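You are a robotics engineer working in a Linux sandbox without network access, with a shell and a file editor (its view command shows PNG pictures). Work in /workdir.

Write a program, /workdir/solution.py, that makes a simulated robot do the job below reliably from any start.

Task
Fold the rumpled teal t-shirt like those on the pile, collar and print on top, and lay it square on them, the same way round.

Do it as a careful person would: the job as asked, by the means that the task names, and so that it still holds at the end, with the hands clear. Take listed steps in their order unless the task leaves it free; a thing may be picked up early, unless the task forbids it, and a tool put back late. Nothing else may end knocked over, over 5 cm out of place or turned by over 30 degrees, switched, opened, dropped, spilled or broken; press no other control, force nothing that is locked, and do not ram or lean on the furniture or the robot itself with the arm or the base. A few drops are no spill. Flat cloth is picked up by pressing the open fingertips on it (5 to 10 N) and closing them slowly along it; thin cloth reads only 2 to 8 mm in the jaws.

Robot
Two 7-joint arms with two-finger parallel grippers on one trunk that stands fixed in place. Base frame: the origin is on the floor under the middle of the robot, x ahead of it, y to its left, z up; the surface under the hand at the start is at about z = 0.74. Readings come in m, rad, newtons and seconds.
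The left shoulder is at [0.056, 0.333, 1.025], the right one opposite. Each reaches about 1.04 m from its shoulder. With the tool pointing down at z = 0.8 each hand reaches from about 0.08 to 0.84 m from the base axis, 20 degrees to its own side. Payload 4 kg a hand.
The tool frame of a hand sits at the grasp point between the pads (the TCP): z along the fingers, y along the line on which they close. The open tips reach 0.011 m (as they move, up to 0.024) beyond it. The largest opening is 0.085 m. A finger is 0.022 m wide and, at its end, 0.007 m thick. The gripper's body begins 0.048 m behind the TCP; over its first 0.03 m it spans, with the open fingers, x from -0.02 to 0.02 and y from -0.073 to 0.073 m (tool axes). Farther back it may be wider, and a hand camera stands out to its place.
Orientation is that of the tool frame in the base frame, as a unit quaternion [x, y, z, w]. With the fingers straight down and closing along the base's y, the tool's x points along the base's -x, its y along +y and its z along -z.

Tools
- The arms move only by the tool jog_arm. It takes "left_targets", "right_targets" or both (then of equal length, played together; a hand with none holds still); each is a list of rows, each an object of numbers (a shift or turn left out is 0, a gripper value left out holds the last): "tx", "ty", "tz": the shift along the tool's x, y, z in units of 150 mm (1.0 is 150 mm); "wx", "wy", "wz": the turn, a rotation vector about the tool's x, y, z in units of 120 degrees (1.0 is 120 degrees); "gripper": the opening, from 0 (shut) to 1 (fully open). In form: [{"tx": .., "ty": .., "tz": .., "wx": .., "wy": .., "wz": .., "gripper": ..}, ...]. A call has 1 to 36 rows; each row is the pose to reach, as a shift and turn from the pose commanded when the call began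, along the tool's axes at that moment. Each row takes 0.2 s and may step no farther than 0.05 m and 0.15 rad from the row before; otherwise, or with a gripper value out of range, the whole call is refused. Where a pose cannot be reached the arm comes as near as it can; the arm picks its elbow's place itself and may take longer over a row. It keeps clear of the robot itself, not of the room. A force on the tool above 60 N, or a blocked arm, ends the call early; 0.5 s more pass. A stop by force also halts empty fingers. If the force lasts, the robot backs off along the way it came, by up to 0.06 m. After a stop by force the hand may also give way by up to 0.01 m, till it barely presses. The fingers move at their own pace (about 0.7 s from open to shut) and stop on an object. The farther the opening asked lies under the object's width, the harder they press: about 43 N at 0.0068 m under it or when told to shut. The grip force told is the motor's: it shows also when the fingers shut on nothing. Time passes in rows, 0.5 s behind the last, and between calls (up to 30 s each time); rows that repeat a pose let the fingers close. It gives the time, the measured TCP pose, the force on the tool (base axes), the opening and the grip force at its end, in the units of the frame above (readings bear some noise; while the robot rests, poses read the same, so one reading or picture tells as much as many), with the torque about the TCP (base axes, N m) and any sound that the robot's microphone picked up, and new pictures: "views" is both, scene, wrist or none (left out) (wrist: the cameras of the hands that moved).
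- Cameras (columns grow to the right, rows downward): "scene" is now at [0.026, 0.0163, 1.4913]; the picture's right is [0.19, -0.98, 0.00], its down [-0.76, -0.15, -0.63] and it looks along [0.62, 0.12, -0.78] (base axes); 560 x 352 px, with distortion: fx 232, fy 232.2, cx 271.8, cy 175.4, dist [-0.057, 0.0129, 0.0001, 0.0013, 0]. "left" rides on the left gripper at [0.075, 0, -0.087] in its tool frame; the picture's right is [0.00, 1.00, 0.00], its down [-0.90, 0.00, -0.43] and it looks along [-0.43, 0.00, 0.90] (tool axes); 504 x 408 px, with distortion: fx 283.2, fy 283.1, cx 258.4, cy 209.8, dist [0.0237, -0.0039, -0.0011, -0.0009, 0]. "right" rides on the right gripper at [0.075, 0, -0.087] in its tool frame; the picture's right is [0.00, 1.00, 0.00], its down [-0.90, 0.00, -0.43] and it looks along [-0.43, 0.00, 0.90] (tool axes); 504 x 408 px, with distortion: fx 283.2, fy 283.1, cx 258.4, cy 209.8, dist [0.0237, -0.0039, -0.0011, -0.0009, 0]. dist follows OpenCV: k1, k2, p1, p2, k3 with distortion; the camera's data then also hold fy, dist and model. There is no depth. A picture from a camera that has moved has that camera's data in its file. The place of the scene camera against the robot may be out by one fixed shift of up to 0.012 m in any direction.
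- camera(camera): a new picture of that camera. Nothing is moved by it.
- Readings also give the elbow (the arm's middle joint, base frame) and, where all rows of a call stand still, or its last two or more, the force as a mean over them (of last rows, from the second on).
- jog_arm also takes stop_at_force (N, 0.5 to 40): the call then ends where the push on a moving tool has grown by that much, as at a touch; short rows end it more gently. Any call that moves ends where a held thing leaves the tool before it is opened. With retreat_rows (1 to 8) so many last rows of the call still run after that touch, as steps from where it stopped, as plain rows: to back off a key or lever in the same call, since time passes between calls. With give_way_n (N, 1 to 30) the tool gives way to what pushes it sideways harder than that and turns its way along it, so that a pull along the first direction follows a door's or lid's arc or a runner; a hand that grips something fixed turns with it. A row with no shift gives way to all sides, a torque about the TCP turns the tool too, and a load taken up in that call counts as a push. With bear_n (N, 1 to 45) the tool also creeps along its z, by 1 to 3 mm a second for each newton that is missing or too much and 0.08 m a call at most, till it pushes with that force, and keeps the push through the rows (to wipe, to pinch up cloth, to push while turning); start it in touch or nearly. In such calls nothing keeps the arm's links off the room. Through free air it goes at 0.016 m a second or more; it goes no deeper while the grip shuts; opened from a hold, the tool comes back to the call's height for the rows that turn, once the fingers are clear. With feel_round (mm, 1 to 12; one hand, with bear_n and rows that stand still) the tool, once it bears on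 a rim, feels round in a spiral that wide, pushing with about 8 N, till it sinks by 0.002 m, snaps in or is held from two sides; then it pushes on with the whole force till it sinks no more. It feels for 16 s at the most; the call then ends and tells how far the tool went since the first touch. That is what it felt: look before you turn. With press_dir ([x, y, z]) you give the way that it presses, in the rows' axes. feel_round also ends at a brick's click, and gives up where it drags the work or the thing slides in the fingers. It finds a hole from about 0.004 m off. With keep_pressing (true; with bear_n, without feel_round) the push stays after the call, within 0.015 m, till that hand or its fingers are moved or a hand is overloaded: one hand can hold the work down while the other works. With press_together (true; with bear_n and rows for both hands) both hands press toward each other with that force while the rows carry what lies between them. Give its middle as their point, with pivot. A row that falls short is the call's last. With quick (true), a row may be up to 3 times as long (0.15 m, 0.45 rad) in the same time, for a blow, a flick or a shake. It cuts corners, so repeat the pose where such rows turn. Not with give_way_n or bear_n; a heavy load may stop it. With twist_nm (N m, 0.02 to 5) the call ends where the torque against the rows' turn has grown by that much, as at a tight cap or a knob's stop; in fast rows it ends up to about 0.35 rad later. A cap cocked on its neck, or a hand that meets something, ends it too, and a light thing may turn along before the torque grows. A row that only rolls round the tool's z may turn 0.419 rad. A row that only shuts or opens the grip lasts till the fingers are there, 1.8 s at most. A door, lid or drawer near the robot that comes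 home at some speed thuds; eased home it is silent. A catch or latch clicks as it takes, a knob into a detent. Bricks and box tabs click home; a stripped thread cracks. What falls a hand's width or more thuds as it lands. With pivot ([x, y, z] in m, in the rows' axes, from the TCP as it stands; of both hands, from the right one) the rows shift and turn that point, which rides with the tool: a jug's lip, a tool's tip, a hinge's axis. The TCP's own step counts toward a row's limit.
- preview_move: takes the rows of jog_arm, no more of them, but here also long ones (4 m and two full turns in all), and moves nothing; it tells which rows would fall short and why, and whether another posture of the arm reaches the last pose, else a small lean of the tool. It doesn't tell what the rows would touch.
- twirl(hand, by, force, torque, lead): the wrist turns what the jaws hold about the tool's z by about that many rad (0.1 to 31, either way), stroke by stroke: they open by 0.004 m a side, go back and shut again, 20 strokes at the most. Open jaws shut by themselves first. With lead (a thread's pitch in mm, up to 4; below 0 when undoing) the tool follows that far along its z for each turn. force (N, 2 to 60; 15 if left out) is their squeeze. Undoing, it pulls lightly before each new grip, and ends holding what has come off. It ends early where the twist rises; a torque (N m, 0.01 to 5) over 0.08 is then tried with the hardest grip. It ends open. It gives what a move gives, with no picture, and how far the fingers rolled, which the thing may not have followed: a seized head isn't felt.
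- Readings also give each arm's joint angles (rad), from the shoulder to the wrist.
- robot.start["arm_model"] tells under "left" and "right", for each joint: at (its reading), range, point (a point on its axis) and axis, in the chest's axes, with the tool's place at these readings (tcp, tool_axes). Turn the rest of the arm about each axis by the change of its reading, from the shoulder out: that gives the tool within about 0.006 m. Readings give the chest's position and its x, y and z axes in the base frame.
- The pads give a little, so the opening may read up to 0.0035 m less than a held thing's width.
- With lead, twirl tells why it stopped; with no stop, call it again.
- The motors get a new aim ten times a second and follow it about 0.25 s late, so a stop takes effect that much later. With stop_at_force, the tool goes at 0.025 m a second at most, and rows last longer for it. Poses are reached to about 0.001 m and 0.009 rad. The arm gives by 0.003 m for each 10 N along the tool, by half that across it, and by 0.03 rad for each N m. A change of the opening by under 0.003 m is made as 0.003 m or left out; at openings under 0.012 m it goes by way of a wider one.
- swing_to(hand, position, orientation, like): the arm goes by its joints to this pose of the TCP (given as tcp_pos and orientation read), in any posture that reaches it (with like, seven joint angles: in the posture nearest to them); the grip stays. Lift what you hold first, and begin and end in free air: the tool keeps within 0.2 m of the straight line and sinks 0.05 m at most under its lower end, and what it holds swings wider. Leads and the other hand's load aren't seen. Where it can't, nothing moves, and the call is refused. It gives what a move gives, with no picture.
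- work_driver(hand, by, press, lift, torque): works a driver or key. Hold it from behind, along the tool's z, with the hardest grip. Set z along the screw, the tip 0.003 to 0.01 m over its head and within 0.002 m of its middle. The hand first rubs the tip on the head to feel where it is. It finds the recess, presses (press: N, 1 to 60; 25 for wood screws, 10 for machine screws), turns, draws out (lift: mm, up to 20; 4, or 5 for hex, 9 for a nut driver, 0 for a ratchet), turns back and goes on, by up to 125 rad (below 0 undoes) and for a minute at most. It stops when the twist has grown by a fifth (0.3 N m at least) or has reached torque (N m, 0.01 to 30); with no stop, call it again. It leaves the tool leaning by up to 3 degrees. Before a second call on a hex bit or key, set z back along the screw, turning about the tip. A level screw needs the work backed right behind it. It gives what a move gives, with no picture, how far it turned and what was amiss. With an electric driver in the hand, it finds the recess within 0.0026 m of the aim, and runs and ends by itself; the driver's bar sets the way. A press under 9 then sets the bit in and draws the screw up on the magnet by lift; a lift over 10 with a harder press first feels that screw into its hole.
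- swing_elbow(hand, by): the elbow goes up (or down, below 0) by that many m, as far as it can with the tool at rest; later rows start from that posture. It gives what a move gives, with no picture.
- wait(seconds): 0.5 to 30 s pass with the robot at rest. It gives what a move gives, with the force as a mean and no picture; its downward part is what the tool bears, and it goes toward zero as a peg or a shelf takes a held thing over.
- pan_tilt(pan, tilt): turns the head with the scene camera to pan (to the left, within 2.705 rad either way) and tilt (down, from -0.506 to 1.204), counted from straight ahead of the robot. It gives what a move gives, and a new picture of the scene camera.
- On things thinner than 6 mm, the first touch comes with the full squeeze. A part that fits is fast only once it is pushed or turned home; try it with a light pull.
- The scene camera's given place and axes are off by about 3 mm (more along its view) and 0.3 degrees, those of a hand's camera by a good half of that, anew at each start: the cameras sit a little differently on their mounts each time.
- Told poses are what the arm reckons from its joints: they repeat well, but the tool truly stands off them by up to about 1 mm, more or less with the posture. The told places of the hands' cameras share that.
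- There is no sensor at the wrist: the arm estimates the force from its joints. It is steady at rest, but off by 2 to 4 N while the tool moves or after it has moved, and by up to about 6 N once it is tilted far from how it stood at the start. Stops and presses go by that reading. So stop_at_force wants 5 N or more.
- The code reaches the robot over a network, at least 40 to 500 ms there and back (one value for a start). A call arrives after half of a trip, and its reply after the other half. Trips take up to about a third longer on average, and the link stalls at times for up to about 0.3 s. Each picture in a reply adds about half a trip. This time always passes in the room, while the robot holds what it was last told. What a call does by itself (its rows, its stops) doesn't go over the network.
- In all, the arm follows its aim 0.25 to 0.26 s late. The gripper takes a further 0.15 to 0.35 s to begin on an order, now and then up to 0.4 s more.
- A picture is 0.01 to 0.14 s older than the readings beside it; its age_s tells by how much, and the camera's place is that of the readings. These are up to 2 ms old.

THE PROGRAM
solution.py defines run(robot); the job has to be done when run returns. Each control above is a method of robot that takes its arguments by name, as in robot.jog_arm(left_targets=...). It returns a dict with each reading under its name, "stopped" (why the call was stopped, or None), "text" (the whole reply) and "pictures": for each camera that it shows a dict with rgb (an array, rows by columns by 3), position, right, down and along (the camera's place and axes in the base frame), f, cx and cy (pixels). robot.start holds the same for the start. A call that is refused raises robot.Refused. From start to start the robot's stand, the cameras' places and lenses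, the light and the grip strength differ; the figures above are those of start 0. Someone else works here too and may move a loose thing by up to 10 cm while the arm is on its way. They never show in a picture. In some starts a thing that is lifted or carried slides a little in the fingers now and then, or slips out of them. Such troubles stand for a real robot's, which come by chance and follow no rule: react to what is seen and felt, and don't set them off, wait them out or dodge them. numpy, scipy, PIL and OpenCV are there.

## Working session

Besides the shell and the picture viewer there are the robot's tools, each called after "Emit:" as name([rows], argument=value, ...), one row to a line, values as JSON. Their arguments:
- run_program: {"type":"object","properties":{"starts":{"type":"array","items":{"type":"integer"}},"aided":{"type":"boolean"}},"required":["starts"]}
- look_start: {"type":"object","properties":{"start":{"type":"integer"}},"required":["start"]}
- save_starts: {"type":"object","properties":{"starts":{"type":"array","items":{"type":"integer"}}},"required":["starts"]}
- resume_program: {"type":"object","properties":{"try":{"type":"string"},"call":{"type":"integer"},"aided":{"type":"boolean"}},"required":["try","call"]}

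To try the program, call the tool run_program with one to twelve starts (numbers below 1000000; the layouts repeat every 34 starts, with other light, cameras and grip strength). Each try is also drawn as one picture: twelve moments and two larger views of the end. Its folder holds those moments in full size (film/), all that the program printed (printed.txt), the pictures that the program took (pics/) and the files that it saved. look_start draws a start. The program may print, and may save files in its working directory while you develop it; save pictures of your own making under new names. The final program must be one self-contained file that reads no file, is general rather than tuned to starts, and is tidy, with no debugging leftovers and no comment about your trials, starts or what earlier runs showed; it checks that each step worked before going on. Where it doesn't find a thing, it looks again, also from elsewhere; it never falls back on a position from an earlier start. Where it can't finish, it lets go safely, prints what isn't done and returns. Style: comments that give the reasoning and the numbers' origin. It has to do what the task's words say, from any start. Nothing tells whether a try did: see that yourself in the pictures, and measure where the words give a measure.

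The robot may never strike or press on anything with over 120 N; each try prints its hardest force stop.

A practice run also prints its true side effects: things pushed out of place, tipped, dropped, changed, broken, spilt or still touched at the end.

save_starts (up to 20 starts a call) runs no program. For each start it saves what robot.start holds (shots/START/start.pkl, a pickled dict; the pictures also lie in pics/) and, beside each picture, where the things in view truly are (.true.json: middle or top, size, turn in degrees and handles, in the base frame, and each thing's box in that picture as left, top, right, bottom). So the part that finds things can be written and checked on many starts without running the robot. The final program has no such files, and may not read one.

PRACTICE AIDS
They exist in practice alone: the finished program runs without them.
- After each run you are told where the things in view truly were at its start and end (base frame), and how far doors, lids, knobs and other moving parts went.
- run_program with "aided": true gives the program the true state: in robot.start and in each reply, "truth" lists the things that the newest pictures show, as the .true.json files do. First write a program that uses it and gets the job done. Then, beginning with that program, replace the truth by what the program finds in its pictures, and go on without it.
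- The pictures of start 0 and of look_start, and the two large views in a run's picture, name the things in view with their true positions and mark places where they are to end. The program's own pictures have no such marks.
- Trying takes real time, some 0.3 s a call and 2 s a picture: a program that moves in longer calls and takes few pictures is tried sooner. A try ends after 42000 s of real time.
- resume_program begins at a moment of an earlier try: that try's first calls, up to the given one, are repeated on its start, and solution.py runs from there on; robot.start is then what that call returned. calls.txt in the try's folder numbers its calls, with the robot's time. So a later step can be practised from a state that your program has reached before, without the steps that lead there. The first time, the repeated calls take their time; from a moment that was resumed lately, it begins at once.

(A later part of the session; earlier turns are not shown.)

Emit:
run_program(starts=[0,1,2,3,4,5,6,7,8,9,10,11], aided=true)

```text
start 0: the program ran to its end; ended at 180 s after 49 calls; force stops 0; side effects: none; picture: runs/009_start0/film.png
truly, at the start (base frame, m): teal t-shirt middle [0.564, 0.129, 0.781], its own corners (two of the hem, then the upper outer ends) [[0.707, 0.132, 0.742], [0.57, 0.112, 0.741], [0.62, 0.229, 0.743], [0.655, 0.077, 0.741]], the middle of its top edge [0.429, 0.092, 0.749], 13% lying open; folded teal t-shirt middle [0.504, 0.566, 0.769], turned -89.0 degrees; folded teal t-shirt middle [0.509, 0.572, 0.75], turned -91.0 degrees
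truly, at the end (base frame, m): teal t-shirt middle [0.62, 0.092, 0.75], its own corners (two of the hem, then the upper outer ends) [[0.534, -0.257, 0.742], [0.795, -0.205, 0.745], [0.614, 0.279, 0.741], [0.599, 0.251, 0.747]], the middle of its top edge [0.61, 0.203, 0.75], 51% lying open; folded teal t-shirt middle [0.504, 0.566, 0.769], turned -89.0 degrees; folded teal t-shirt middle [0.509, 0.572, 0.75], turned -91.0 degrees
{'shares': (1, 0.7, 0.35, 0)}
fill 0.76 0.87
table [ 0.74   0.288 -0.273] pile [0.761 0.499 0.567 0.018 0.374 0.288]
collar clock 43 real 528
span 0.558
open clock 76 real 2806
pinched 0.346
span 0.397
flat clock 107 real 3918
open 0.71
hem 0.345 span 0.608 sides 0.417 0.534 diag 0.666 0.649
relay 1 2
pinched 0.479
span 0.44
flat clock 133 real 4597
open 0.65
hem 0.398 span 0.445 sides 0.437 0.462 diag 0.717 0.494
even 0.908 angle 90 area 0.223
edge bow [-0.016, -0.013, -0.004, -0.003, -0.002, 0.002, 0.01, 0.007, 0.008, 0.009, 0.012, 0.006, 0.01, 0.006, 0.004, 0.003, -0.003, -0.007, -0.011, -0.018]
strip clock 180 real 6110
end clock 180 real 6110

start 1: the program ran to its end; ended at 225 s after 56 calls; force stops 0; side effects: none; picture: runs/009_start1/film.png
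truly, at the start (base frame, m): teal t-shirt middle [0.512, 0.024, 0.781], its own corners (two of the hem, then the upper outer ends) [[0.489, 0.165, 0.742], [0.528, 0.031, 0.741], [0.404, 0.066, 0.743], [0.55, 0.121, 0.741]], the middle of its top edge [0.566, -0.105, 0.749], 13% lying open; folded teal t-shirt middle [0.454, 0.466, 0.769], turned -89.0 degrees; folded teal t-shirt middle [0.459, 0.472, 0.75], turned -91.0 degrees
truly, at the end (base frame, m): teal t-shirt middle [0.474, 0.459, 0.783], its own corners (two of the hem, then the upper outer ends) [[0.506, 0.646, 0.733], [0.444, 0.322, 0.765], [0.572, 0.373, 0.78], [0.6, 0.613, 0.752]], the middle of its top edge [0.67, 0.399, 0.745], 40% lying open; folded teal t-shirt middle [0.453, 0.466, 0.769], turned -89.0 degrees; folded teal t-shirt middle [0.459, 0.472, 0.75], turned -91.0 degrees
{'shares': (1, 0.5, 0), 'full': 1, 'span': 0.44}
fill 0.76 0.94
table [ 0.74   0.24  -0.355] pile [0.796 0.46  0.471 0.01  0.346 0.27 ]
collar clock 47 real 517
span 0.549
open clock 83 real 2818
pinched 0.308
span 0.395
FAILED 103 Upset('stopped in row 19 (left hand): the held thing left the tool; the commanded pose is now the measured one') ['lay_flat', 'move', 'play']
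flat clock 108 real 3703
open 0.5
hem 0.29 span 0.506 sides 0.291 0.33 diag 0.53 0.455
relay 0 3
pinched 0.281
span 0.442
flat clock 138 real 4483
open 0.7
hem 0.365 span 0.421 sides 0.437 0.423 diag 0.538 0.622
even 0.93 angle -90 area 0.25
edge bow [0.022, 0.012, -0.003, 0.0, 0.003, -0.002, -0.007, 0.0, -0.002, -0.01, -0.012, -0.012, -0.017, -0.019, -0.004, 0.003, 0.006, 0.011, 0.013, 0.018]
strip clock 191 real 5985
strip 0.602 0.318 0.285
end clock 224 real 6952

start 2: the program ran to its end; ended at 42 s after 12 calls; force stops 0; side effects: none; picture: runs/009_start2/film.png
truly, at the start (base frame, m): teal t-shirt middle [0.564, 0.022, 0.781], its own corners (two of the hem, then the upper outer ends) [[0.435, 0.082, 0.742], [0.567, 0.039, 0.741], [0.469, -0.044, 0.743], [0.505, 0.108, 0.741]], the middle of its top edge [0.702, -0.005, 0.749], 13% lying open; folded teal t-shirt middle [0.503, 0.466, 0.769], turned -89.0 degrees; folded teal t-shirt middle [0.509, 0.473, 0.75], turned -91.0 degrees
truly, at the end (base frame, m): teal t-shirt middle [0.564, 0.022, 0.781], its own corners (two of the hem, then the upper outer ends) [[0.435, 0.082, 0.742], [0.567, 0.039, 0.741], [0.469, -0.044, 0.743], [0.505, 0.108, 0.741]], the middle of its top edge [0.702, -0.005, 0.749], 13% lying open; folded teal t-shirt middle [0.503, 0.466, 0.769], turned -89.0 degrees; folded teal t-shirt middle [0.509, 0.473, 0.75], turned -91.0 degrees
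{'sink': 0.0075, 'wiggle': 0.001, 'shares': (1, 0.85, 0.7, 0.55, 0.4, 0.25, 0.1, 0, 0), 'pull': 0.012}
fill 0.74 0.93
table [ 0.74   0.295 -0.363] pile [0.803 0.513 0.473 0.    0.34  0.265]
FAILED 36 Upset('no cloth where a corner should be') ['take_collar', 'farthest']
flat clock 42 real 123
open 0.13
hem 0.139 span 0.156 sides 0.075 0.128 diag 0.131 0.093

start 3: the program ran to its end; ended at 107 s after 36 calls; force stops 0; side effects: none; picture: runs/009_start3/film.png
truly, at the start (base frame, m): teal t-shirt middle [0.517, 0.078, 0.781], its own corners (two of the hem, then the upper outer ends) [[0.606, -0.034, 0.742], [0.507, 0.064, 0.741], [0.632, 0.094, 0.743], [0.531, -0.026, 0.741]], the middle of its top edge [0.407, 0.164, 0.749], 13% lying open; folded teal t-shirt middle [0.453, 0.516, 0.769], turned -89.0 degrees; folded teal t-shirt middle [0.459, 0.523, 0.75], turned -91.0 degrees
truly, at the end (base frame, m): teal t-shirt middle [0.843, 0.091, 0.758], its own corners (two of the hem, then the upper outer ends) [[0.604, -0.014, 0.745], [0.826, -0.267, 0.76], [0.867, 0.22, 0.741], [0.801, 0.237, 0.745]], the middle of its top edge [0.88, 0.249, 0.752], 33% lying open; folded teal t-shirt middle [0.453, 0.516, 0.769], turned -89.0 degrees; folded teal t-shirt middle [0.459, 0.523, 0.75], turned -91.0 degrees
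{'wiggle': 0.001, 'shares': (1, 0.8, 0.6, 0.4, 0.2, 0, 0), 'over_fold': 1, 'span': 0.44}
fill 0.73 0.93
table [ 0.74   0.25  -0.313] pile [0.781 0.456 0.519 0.014 0.359 0.28 ]
collar clock 41 real 405
span 0.526
open clock 72 real 2637
pinched 0.315
FAILED 84 Upset('stopped in row 13 (right hand): the arm was blocked; the commanded pose is now the measured one') ['lay_flat', 'spread', 'move', 'play']
again stopped in row 7 (left hand): the arm was blocked; the commanded pose is now the measured one
flat clock 85 real 3090
open 0.15
hem 0.03 span 0.105 sides 0.384 0.419 diag 0.449 0.354
relay 0 3
pinched 0.346
span 0.437
flat clock 107 real 4136
open 0.33
hem 0.337 span 0.068 sides 0.319 0.489 diag 0.352 0.505

start 4: the program ran to its end; ended at 211 s after 51 calls; force stops 0; side effects: none; picture: runs/009_start4/film.png
truly, at the start (base frame, m): teal t-shirt middle [0.468, 0.027, 0.781], its own corners (two of the hem, then the upper outer ends) [[0.504, -0.111, 0.742], [0.453, 0.017, 0.741], [0.579, -0.005, 0.743], [0.439, -0.074, 0.741]], the middle of its top edge [0.402, 0.15, 0.749], 13% lying open; folded teal t-shirt middle [0.404, 0.466, 0.769], turned -89.0 degrees; folded teal t-shirt middle [0.409, 0.472, 0.75], turned -91.0 degrees
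truly, at the end (base frame, m): teal t-shirt middle [0.399, 0.463, 0.789], its own corners (two of the hem, then the upper outer ends) [[0.464, 0.617, 0.758], [0.46, 0.307, 0.752], [0.488, 0.401, 0.78], [0.521, 0.542, 0.78]], the middle of its top edge [0.602, 0.453, 0.751], 37% lying open; folded teal t-shirt middle [0.403, 0.466, 0.769], turned -89.0 degrees; folded teal t-shirt middle [0.409, 0.472, 0.75], turned -91.0 degrees
{'shares': (1, 0.7, 0.35, 0), 'hem': 1}
fill 0.73 0.93
table [ 0.739  0.2   -0.365] pile [0.79  0.409 0.468 0.011 0.353 0.273]
collar clock 46 real 506
span 0.564
span 0.428
flat clock 114 real 4088
open 0.79
hem 0.427 span 0.44 sides 0.545 0.572 diag 0.702 0.712
even 0.987 angle 179 area 0.279
edge bow [0.005, 0.002, -0.001, -0.003, -0.004, -0.004, -0.002, -0.002, 0.002, 0.002, 0.002, 0.004, 0.003, 0.001, 0.0, -0.003, -0.001, -0.001, -0.001, 0.001]
strip clock 174 real 5939
strip 0.637 0.308 0.293
end clock 211 real 7080

start 5: the program ran to its end; ended at 208 s after 51 calls; force stops 0; side effects: none; picture: runs/009_start5/film.png
truly, at the start (base frame, m): teal t-shirt middle [0.568, 0.127, 0.781], its own corners (two of the hem, then the upper outer ends) [[0.633, 0.0, 0.742], [0.555, 0.115, 0.741], [0.683, 0.121, 0.743], [0.561, 0.023, 0.741]], the middle of its top edge [0.476, 0.233, 0.749], 13% lying open; folded teal t-shirt middle [0.504, 0.566, 0.769], turned -89.0 degrees; folded teal t-shirt middle [0.509, 0.572, 0.75], turned -91.0 degrees
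truly, at the end (base frame, m): teal t-shirt middle [0.488, 0.57, 0.786], its own corners (two of the hem, then the upper outer ends) [[0.541, 0.736, 0.745], [0.549, 0.434, 0.781], [0.645, 0.425, 0.776], [0.564, 0.683, 0.782]], the middle of its top edge [0.683, 0.618, 0.782], 38% lying open; folded teal t-shirt middle [0.503, 0.566, 0.769], turned -89.0 degrees; folded teal t-shirt middle [0.509, 0.572, 0.75], turned -91.0 degrees
{'sink': 0.0075, 'wiggle': 0.001, 'shares': (1, 0.85, 0.7, 0.55, 0.4, 0.25, 0.1, 0, 0), 'hem': 1, 'pull': 0.012}
fill 0.72 0.9
table [ 0.74   0.283 -0.25 ] pile [0.772 0.502 0.57  0.011 0.363 0.283]
collar clock 48 real 475
span 0.514
span 0.438
flat clock 116 real 4170
open 0.9
hem 0.45 span 0.47 sides 0.546 0.571 diag 0.724 0.722
even 0.984 angle 179 area 0.314
edge bow [-0.001, -0.001, 0.002, 0.0, 0.001, 0.002, 0.002, 0.0, 0.001, -0.001, -0.001, -0.003, -0.002, -0.002, -0.004, -0.003, -0.002, 0.003, 0.004, 0.004]
strip clock 173 real 5610
strip 0.681 0.328 0.308
end clock 207 real 6402

start 6: the program ran to its end; ended at 127 s after 33 calls; force stops 0; side effects: none; picture: runs/009_start6/film.png
truly, at the start (base frame, m): teal t-shirt middle [0.512, 0.022, 0.781], its own corners (two of the hem, then the upper outer ends) [[0.427, 0.136, 0.742], [0.523, 0.037, 0.741], [0.398, 0.009, 0.743], [0.501, 0.127, 0.741]], the middle of its top edge [0.621, -0.066, 0.749], 13% lying open; folded teal t-shirt middle [0.453, 0.466, 0.769], turned -89.0 degrees; folded teal t-shirt middle [0.459, 0.473, 0.75], turned -91.0 degrees
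truly, at the end (base frame, m): teal t-shirt middle [0.608, 0.023, 0.756], its own corners (two of the hem, then the upper outer ends) [[0.773, 0.214, 0.742], [0.572, 0.28, 0.776], [0.399, 0.0, 0.753], [0.824, -0.089, 0.741]], the middle of its top edge [0.625, -0.138, 0.753], 42% lying open; folded teal t-shirt middle [0.453, 0.466, 0.769], turned -89.0 degrees; folded teal t-shirt middle [0.459, 0.473, 0.75], turned -91.0 degrees
{'shares': (1, 0.7, 0.35, 0), 'taut': 1, 'span': 0.46}
fill 0.76 0.93
table [ 0.74   0.245 -0.36 ] pile [0.801 0.461 0.466 0.    0.343 0.268]
collar clock 46 real 648
span 0.504
open clock 84 real 2872
pinched 0.294
span 0.428
FAILED 108 Upset('stopped in row 16 (right hand): the held thing left the tool; the commanded pose is now the measured one') ['lay_flat', 'move', 'play']
flat clock 116 real 4141
open 0.42
hem 0.212 span 0.434 sides 0.307 0.329 diag 0.431 0.447
relay 0 3
FAILED 120 Upset('the corner is not where it was') ['lay_flat', 'pinch_corners']
flat clock 127 real 4173
open 0.42
hem 0.212 span 0.434 sides 0.307 0.329 diag 0.431 0.447

start 7: the program ran to its end; ended at 152 s after 37 calls; force stops 0; side effects: none; picture: runs/009_start7/film.png
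truly, at the start (base frame, m): teal t-shirt middle [0.569, 0.025, 0.781], its own corners (two of the hem, then the upper outer ends) [[0.535, -0.114, 0.742], [0.551, 0.024, 0.741], [0.652, -0.055, 0.743], [0.496, -0.05, 0.741]], the middle of its top edge [0.568, 0.165, 0.749], 13% lying open; folded teal t-shirt middle [0.504, 0.466, 0.769], turned -89.0 degrees; folded teal t-shirt middle [0.509, 0.472, 0.75], turned -91.0 degrees
truly, at the end (base frame, m): teal t-shirt middle [0.79, 0.081, 0.751], its own corners (two of the hem, then the upper outer ends) [[0.527, -0.117, 0.742], [0.889, -0.273, 0.744], [0.77, 0.136, 0.773], [0.603, 0.27, 0.753]], the middle of its top edge [0.762, 0.249, 0.757], 53% lying open; folded teal t-shirt middle [0.504, 0.466, 0.769], turned -89.0 degrees; folded teal t-shirt middle [0.509, 0.472, 0.75], turned -91.0 degrees
{'shares': (1, 0.7, 0.35, 0), 'over_fold': 1}
fill 0.75 0.92
table [ 0.74   0.303 -0.353] pile [0.803 0.513 0.472 0.019 0.342 0.265]
collar clock 46 real 598
span 0.51
open clock 86 real 3016
pinched 0.469
span 0.471
flat clock 118 real 4080
open 0.69
hem 0.381 span 0.444 sides 0.49 0.408 diag 0.545 0.666
relay 1 2
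pinched 0.389
span 0.434
flat clock 152 real 5234
open 0.53
hem 0.394 span 0.214 sides 0.394 0.426 diag 0.351 0.614

start 8: the program ran to its end; ended at 205 s after 56 calls; force stops 0; side effects: none; picture: runs/009_start8/film.png
truly, at the start (base frame, m): teal t-shirt middle [0.515, 0.079, 0.781], its own corners (two of the hem, then the upper outer ends) [[0.65, 0.031, 0.742], [0.514, 0.061, 0.741], [0.604, 0.153, 0.743], [0.582, -0.002, 0.741]], the middle of its top edge [0.376, 0.093, 0.749], 13% lying open; folded teal t-shirt middle [0.453, 0.516, 0.769], turned -89.0 degrees; folded teal t-shirt middle [0.459, 0.523, 0.75], turned -91.0 degrees
truly, at the end (base frame, m): teal t-shirt middle [0.458, 0.536, 0.79], its own corners (two of the hem, then the upper outer ends) [[0.468, 0.697, 0.716], [0.541, 0.409, 0.781], [0.584, 0.385, 0.783], [0.501, 0.663, 0.777]], the middle of its top edge [0.672, 0.555, 0.773], 37% lying open; folded teal t-shirt middle [0.453, 0.516, 0.769], turned -89.0 degrees
{'wiggle': 0.001, 'shares': (1, 0.8, 0.6, 0.4, 0.2, 0, 0), 'full': 1, 'pull': 0.01, 'stack_along': 1}
fill 0.74 0.92
table [ 0.739  0.25  -0.315] pile [0.773 0.456 0.52  0.011 0.362 0.283]
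collar clock 45 real 501
span 0.527
open clock 77 real 2751
pinched 0.306
span 0.359
FAILED 98 Upset('stopped in row 21 (left hand): the arm was blocked; the commanded pose is now the measured one') ['lay_flat', 'move', 'play']
flat clock 104 real 3697
open 0.49
hem 0.359 span 0.334 sides 0.282 0.313 diag 0.352 0.541
relay 0 3
pinched 0.274
span 0.438
flat clock 131 real 4483
open 0.76
hem 0.372 span 0.563 sides 0.467 0.493 diag 0.688 0.638
even 0.959 angle 90 area 0.271
edge bow [0.002, 0.006, 0.006, 0.005, 0.003, 0.001, 0.002, -0.0, -0.002, -0.006, -0.008, -0.015, -0.016, -0.01, -0.005, 0.003, 0.007, 0.013, 0.008, 0.006]
strip clock 177 real 5706
strip 0.675 0.314 0.285
end clock 205 real 6402

start 9: the program ran to its end; ended at 177 s after 51 calls; force stops 0; side effects: none; picture: runs/009_start9/film.png
truly, at the start (base frame, m): teal t-shirt middle [0.462, 0.022, 0.781], its own corners (two of the hem, then the upper outer ends) [[0.379, 0.138, 0.742], [0.473, 0.036, 0.741], [0.348, 0.011, 0.743], [0.453, 0.127, 0.741]], the middle of its top edge [0.569, -0.068, 0.749], 13% lying open; folded teal t-shirt middle [0.404, 0.466, 0.769], turned -89.0 degrees; folded teal t-shirt middle [0.409, 0.472, 0.75], turned -91.0 degrees
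truly, at the end (base frame, m): teal t-shirt middle [0.566, -0.08, 0.749], its own corners (two of the hem, then the upper outer ends) [[0.669, 0.254, 0.745], [0.407, 0.215, 0.742], [0.586, -0.219, 0.741], [0.536, -0.261, 0.747]], the middle of its top edge [0.547, -0.29, 0.743], 51% lying open; folded teal t-shirt middle [0.404, 0.466, 0.769], turned -89.0 degrees; folded teal t-shirt middle [0.409, 0.472, 0.75], turned -91.0 degrees
{'shares': (1, 0.5, 0), 'hem': 1, 'taut': 1, 'stack_along': 1}
fill 0.75 0.94
table [ 0.74  0.19 -0.35] pile [0.789 0.405 0.473 0.    0.355 0.275]
collar clock 43 real 550
span 0.512
span 0.419
flat clock 102 real 3817
open 0.75
hem 0.408 span 0.542 sides 0.423 0.463 diag 0.66 0.632
even 0.963 angle 3 area 0.266
taut [ 0.021 -0.019]
edge bow [-0.011, -0.009, 0.009, 0.006, 0.004, 0.004, 0.001, 0.001, 0.001, 0.001, 0.001, 0.001, 0.001, -0.002, -0.002, -0.002, -0.002, -0.002, 0.001, 0.001]
RETRY the left fingers closed on nothing
taut [ 0.025 -0.025]
strip clock 177 real 6455
end clock 177 real 6455

start 10: the program ran to its end; ended at 193 s after 49 calls; force stops 0; side effects: none; picture: runs/009_start10/film.png
truly, at the start (base frame, m): teal t-shirt middle [0.568, 0.127, 0.781], its own corners (two of the hem, then the upper outer ends) [[0.603, -0.011, 0.742], [0.553, 0.118, 0.741], [0.679, 0.095, 0.743], [0.539, 0.026, 0.741]], the middle of its top edge [0.503, 0.251, 0.749], 13% lying open; folded teal t-shirt middle [0.503, 0.566, 0.769], turned -89.0 degrees; folded teal t-shirt middle [0.509, 0.573, 0.75], turned -91.0 degrees
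truly, at the end (base frame, m): teal t-shirt middle [0.627, 0.08, 0.75], its own corners (two of the hem, then the upper outer ends) [[0.418, -0.219, 0.763], [0.77, -0.276, 0.735], [0.734, 0.254, 0.748], [0.592, 0.24, 0.749]], the middle of its top edge [0.599, 0.36, 0.742], 59% lying open; folded teal t-shirt middle [0.503, 0.566, 0.769], turned -89.0 degrees; folded teal t-shirt middle [0.509, 0.573, 0.75], turned -91.0 degrees
{'shares': (1, 0.7, 0.35, 0), 'hemlift': 0.14, 'pull': 0.008, 'span': 0.44}
fill 0.72 0.89
table [ 0.739  0.3   -0.273] pile [0.764 0.504 0.565 0.009 0.373 0.288]
collar clock 48 real 612
span 0.527
open clock 84 real 3019
pinched 0.331
span 0.392
flat clock 113 real 4100
open 0.56
hem 0.407 span 0.365 sides 0.344 0.38 diag 0.438 0.606
relay 0 3
pinched 0.323
span 0.441
flat clock 141 real 4891
open 0.77
hem 0.339 span 0.595 sides 0.459 0.503 diag 0.637 0.677
even 0.924 angle 87 area 0.273
edge bow [0.068, 0.052, 0.026, 0.015, 0.009, 0.0, -0.016, -0.034, -0.042, -0.049, -0.06, -0.065, -0.056, -0.04, -0.016, 0.011, 0.033, 0.052, 0.063, 0.049]
strip clock 193 real 6243
end clock 193 real 6243

start 11: the program ran to its end; ended at 177 s after 49 calls; force stops 0; side effects: none; picture: runs/009_start11/film.png
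truly, at the start (base frame, m): teal t-shirt middle [0.513, 0.022, 0.781], its own corners (two of the hem, then the upper outer ends) [[0.399, 0.106, 0.742], [0.519, 0.039, 0.741], [0.408, -0.024, 0.743], [0.472, 0.118, 0.741]], the middle of its top edge [0.643, -0.032, 0.749], 13% lying open; folded teal t-shirt middle [0.453, 0.466, 0.769], turned -89.0 degrees; folded teal t-shirt middle [0.459, 0.473, 0.75], turned -91.0 degrees
truly, at the end (base frame, m): teal t-shirt middle [0.474, -0.032, 0.753], its own corners (two of the hem, then the upper outer ends) [[0.688, 0.275, 0.742], [0.365, 0.304, 0.755], [0.332, -0.176, 0.741], [0.488, -0.141, 0.741]], the middle of its top edge [0.511, -0.256, 0.744], 49% lying open; folded teal t-shirt middle [0.453, 0.466, 0.769], turned -89.0 degrees; folded teal t-shirt middle [0.459, 0.473, 0.75], turned -91.0 degrees
{'shares': (1, 0.7, 0.35, 0), 'cross': 1.5708, 'stack_along': 1, 'pull': 0.0}
fill 0.77 0.93
table [ 0.739  0.245 -0.353] pile [0.81  0.466 0.474 0.    0.337 0.263]
collar clock 43 real 553
span 0.55
open clock 77 real 2771
pinched 0.31
span 0.364
flat clock 106 real 3959
open 0.59
hem 0.371 span 0.478 sides 0.255 0.413 diag 0.542 0.523
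relay 1 2
pinched 0.379
span 0.417
flat clock 132 real 4900
open 0.7
hem 0.396 span 0.489 sides 0.434 0.407 diag 0.525 0.683
even 0.85 angle -96 area 0.244
edge bow [-0.026, -0.024, -0.018, -0.009, -0.007, -0.0, 0.011, 0.02, 0.025, 0.023, 0.028, 0.029, 0.033, 0.026, -0.005, -0.024, -0.03, -0.029, -0.023, -0.001]
strip clock 177 real 6293
end clock 177 real 6293
```

```bash
cd /workdir/dev && cat > sh.py <<'E'
import sys,glob,os
from PIL import Image,ImageDraw
def sheet(run,starts,kinds,cols,scale,crop=None):
    P=[]
    for s in starts:
        f=[a for a in sorted(glob.glob(f'/workdir/runs/{run}_start{s}/n*.png')) if a.split('_')[-1][:-4] in kinds]
        P+=[(s,a) for a in f]+[(s,None)]*(-len(f)%cols)
    ims=[]
    for s,p in P:
        if p:
            i=Image.open(p).convert('RGB'); lab=i.crop((0,0,300,22))
            if crop: i=i.crop(crop); i.paste(lab.crop((0,0,min(i.width,240),22)),(0,0))
            ImageDraw.Draw(i).text((3,i.height-14),f'start {s}',fill=(255,0,0)); ims.append(i)
        else: ims.append(None)
    w,h=next(i for i in ims if i).size
    S=Image.new('RGB',(w*cols,h*(len(ims)//cols)))
    for k,i in enumerate(ims):
        if i: S.paste(i,(w*(k%cols),h*(k//cols)))
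    S.resize((int(S.width*scale),int(S.height*scale)),Image.LANCZOS).save('/workdir/dev/t.png')
if __name__=='__main__':
    a=sys.argv; sheet(a[1],a[2].split(','),a[3].split(','),int(a[4]),float(a[5]),(0,20,450,390))
E
python sh.py 009 4,5,9 trail,open,hang,laid,tuck,strip,end,endscene 5 0.75
```

```text
(no output)
```

View /workdir/dev/t.png

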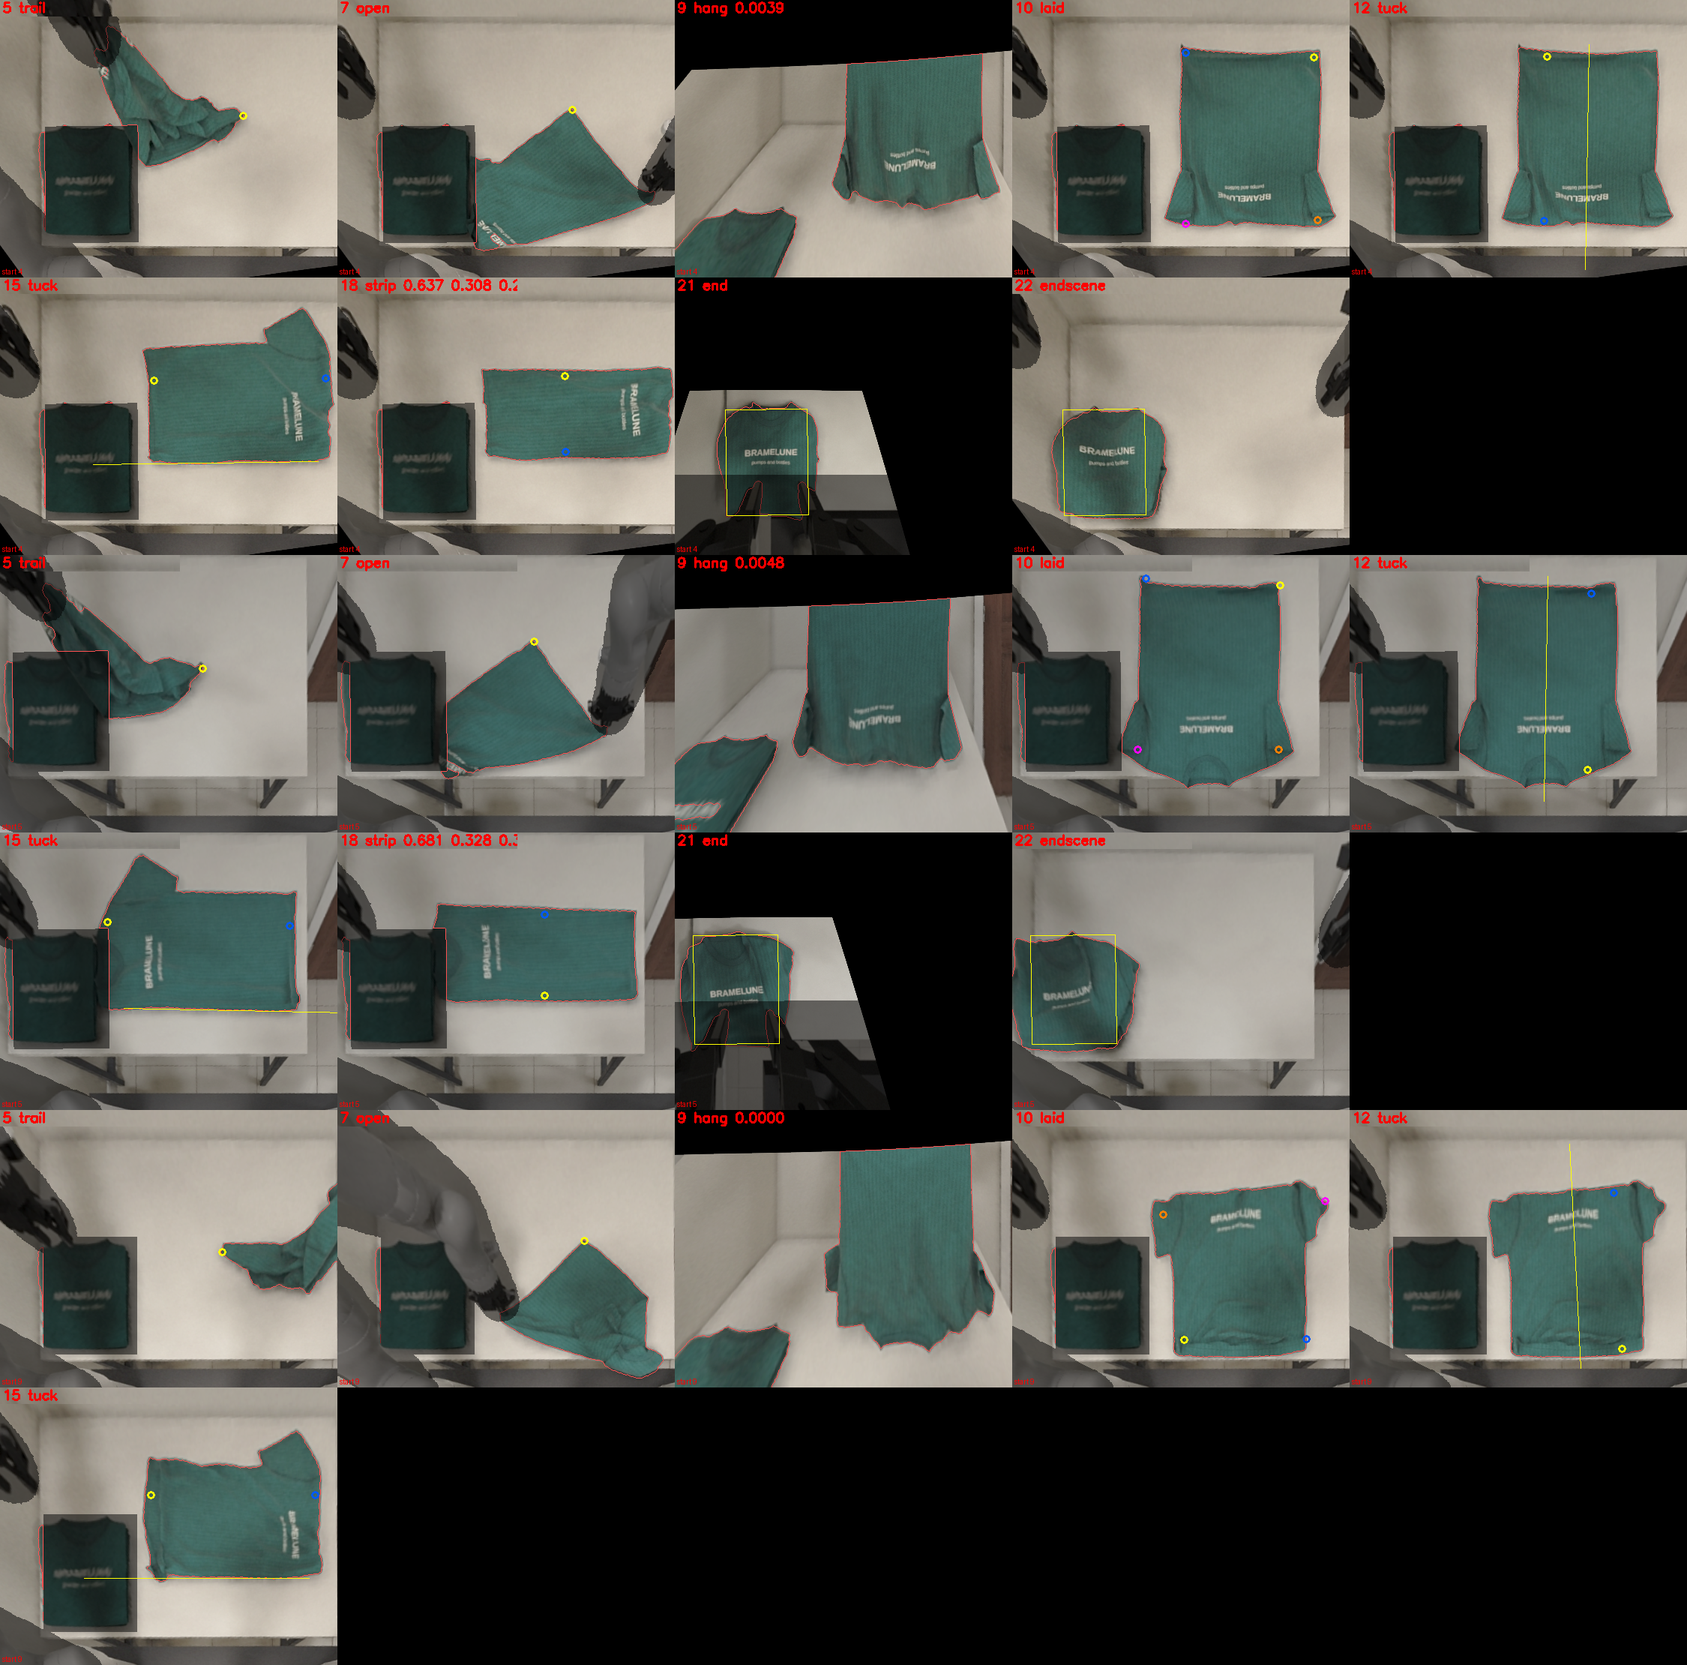

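```bash
cd /workdir/dev && python sh.py 009 0,1,3,6,7,8,10,11 trail,open,laid,tuck,strip,end 8 0.5 && cp t.png t1.png && python - <<'E'
from PIL import Image
import glob
ims=[Image.open(f'/workdir/runs/009_start{s}/film.png').crop((0,600,1280,1000)) for s in (4,5,8,1)]
S=Image.new('RGB',(1280,1600))
for k,i in enumerate(ims): S.paste(i,(0,400*k))
S.save('t.png')
E
```

```text
(no output)
```

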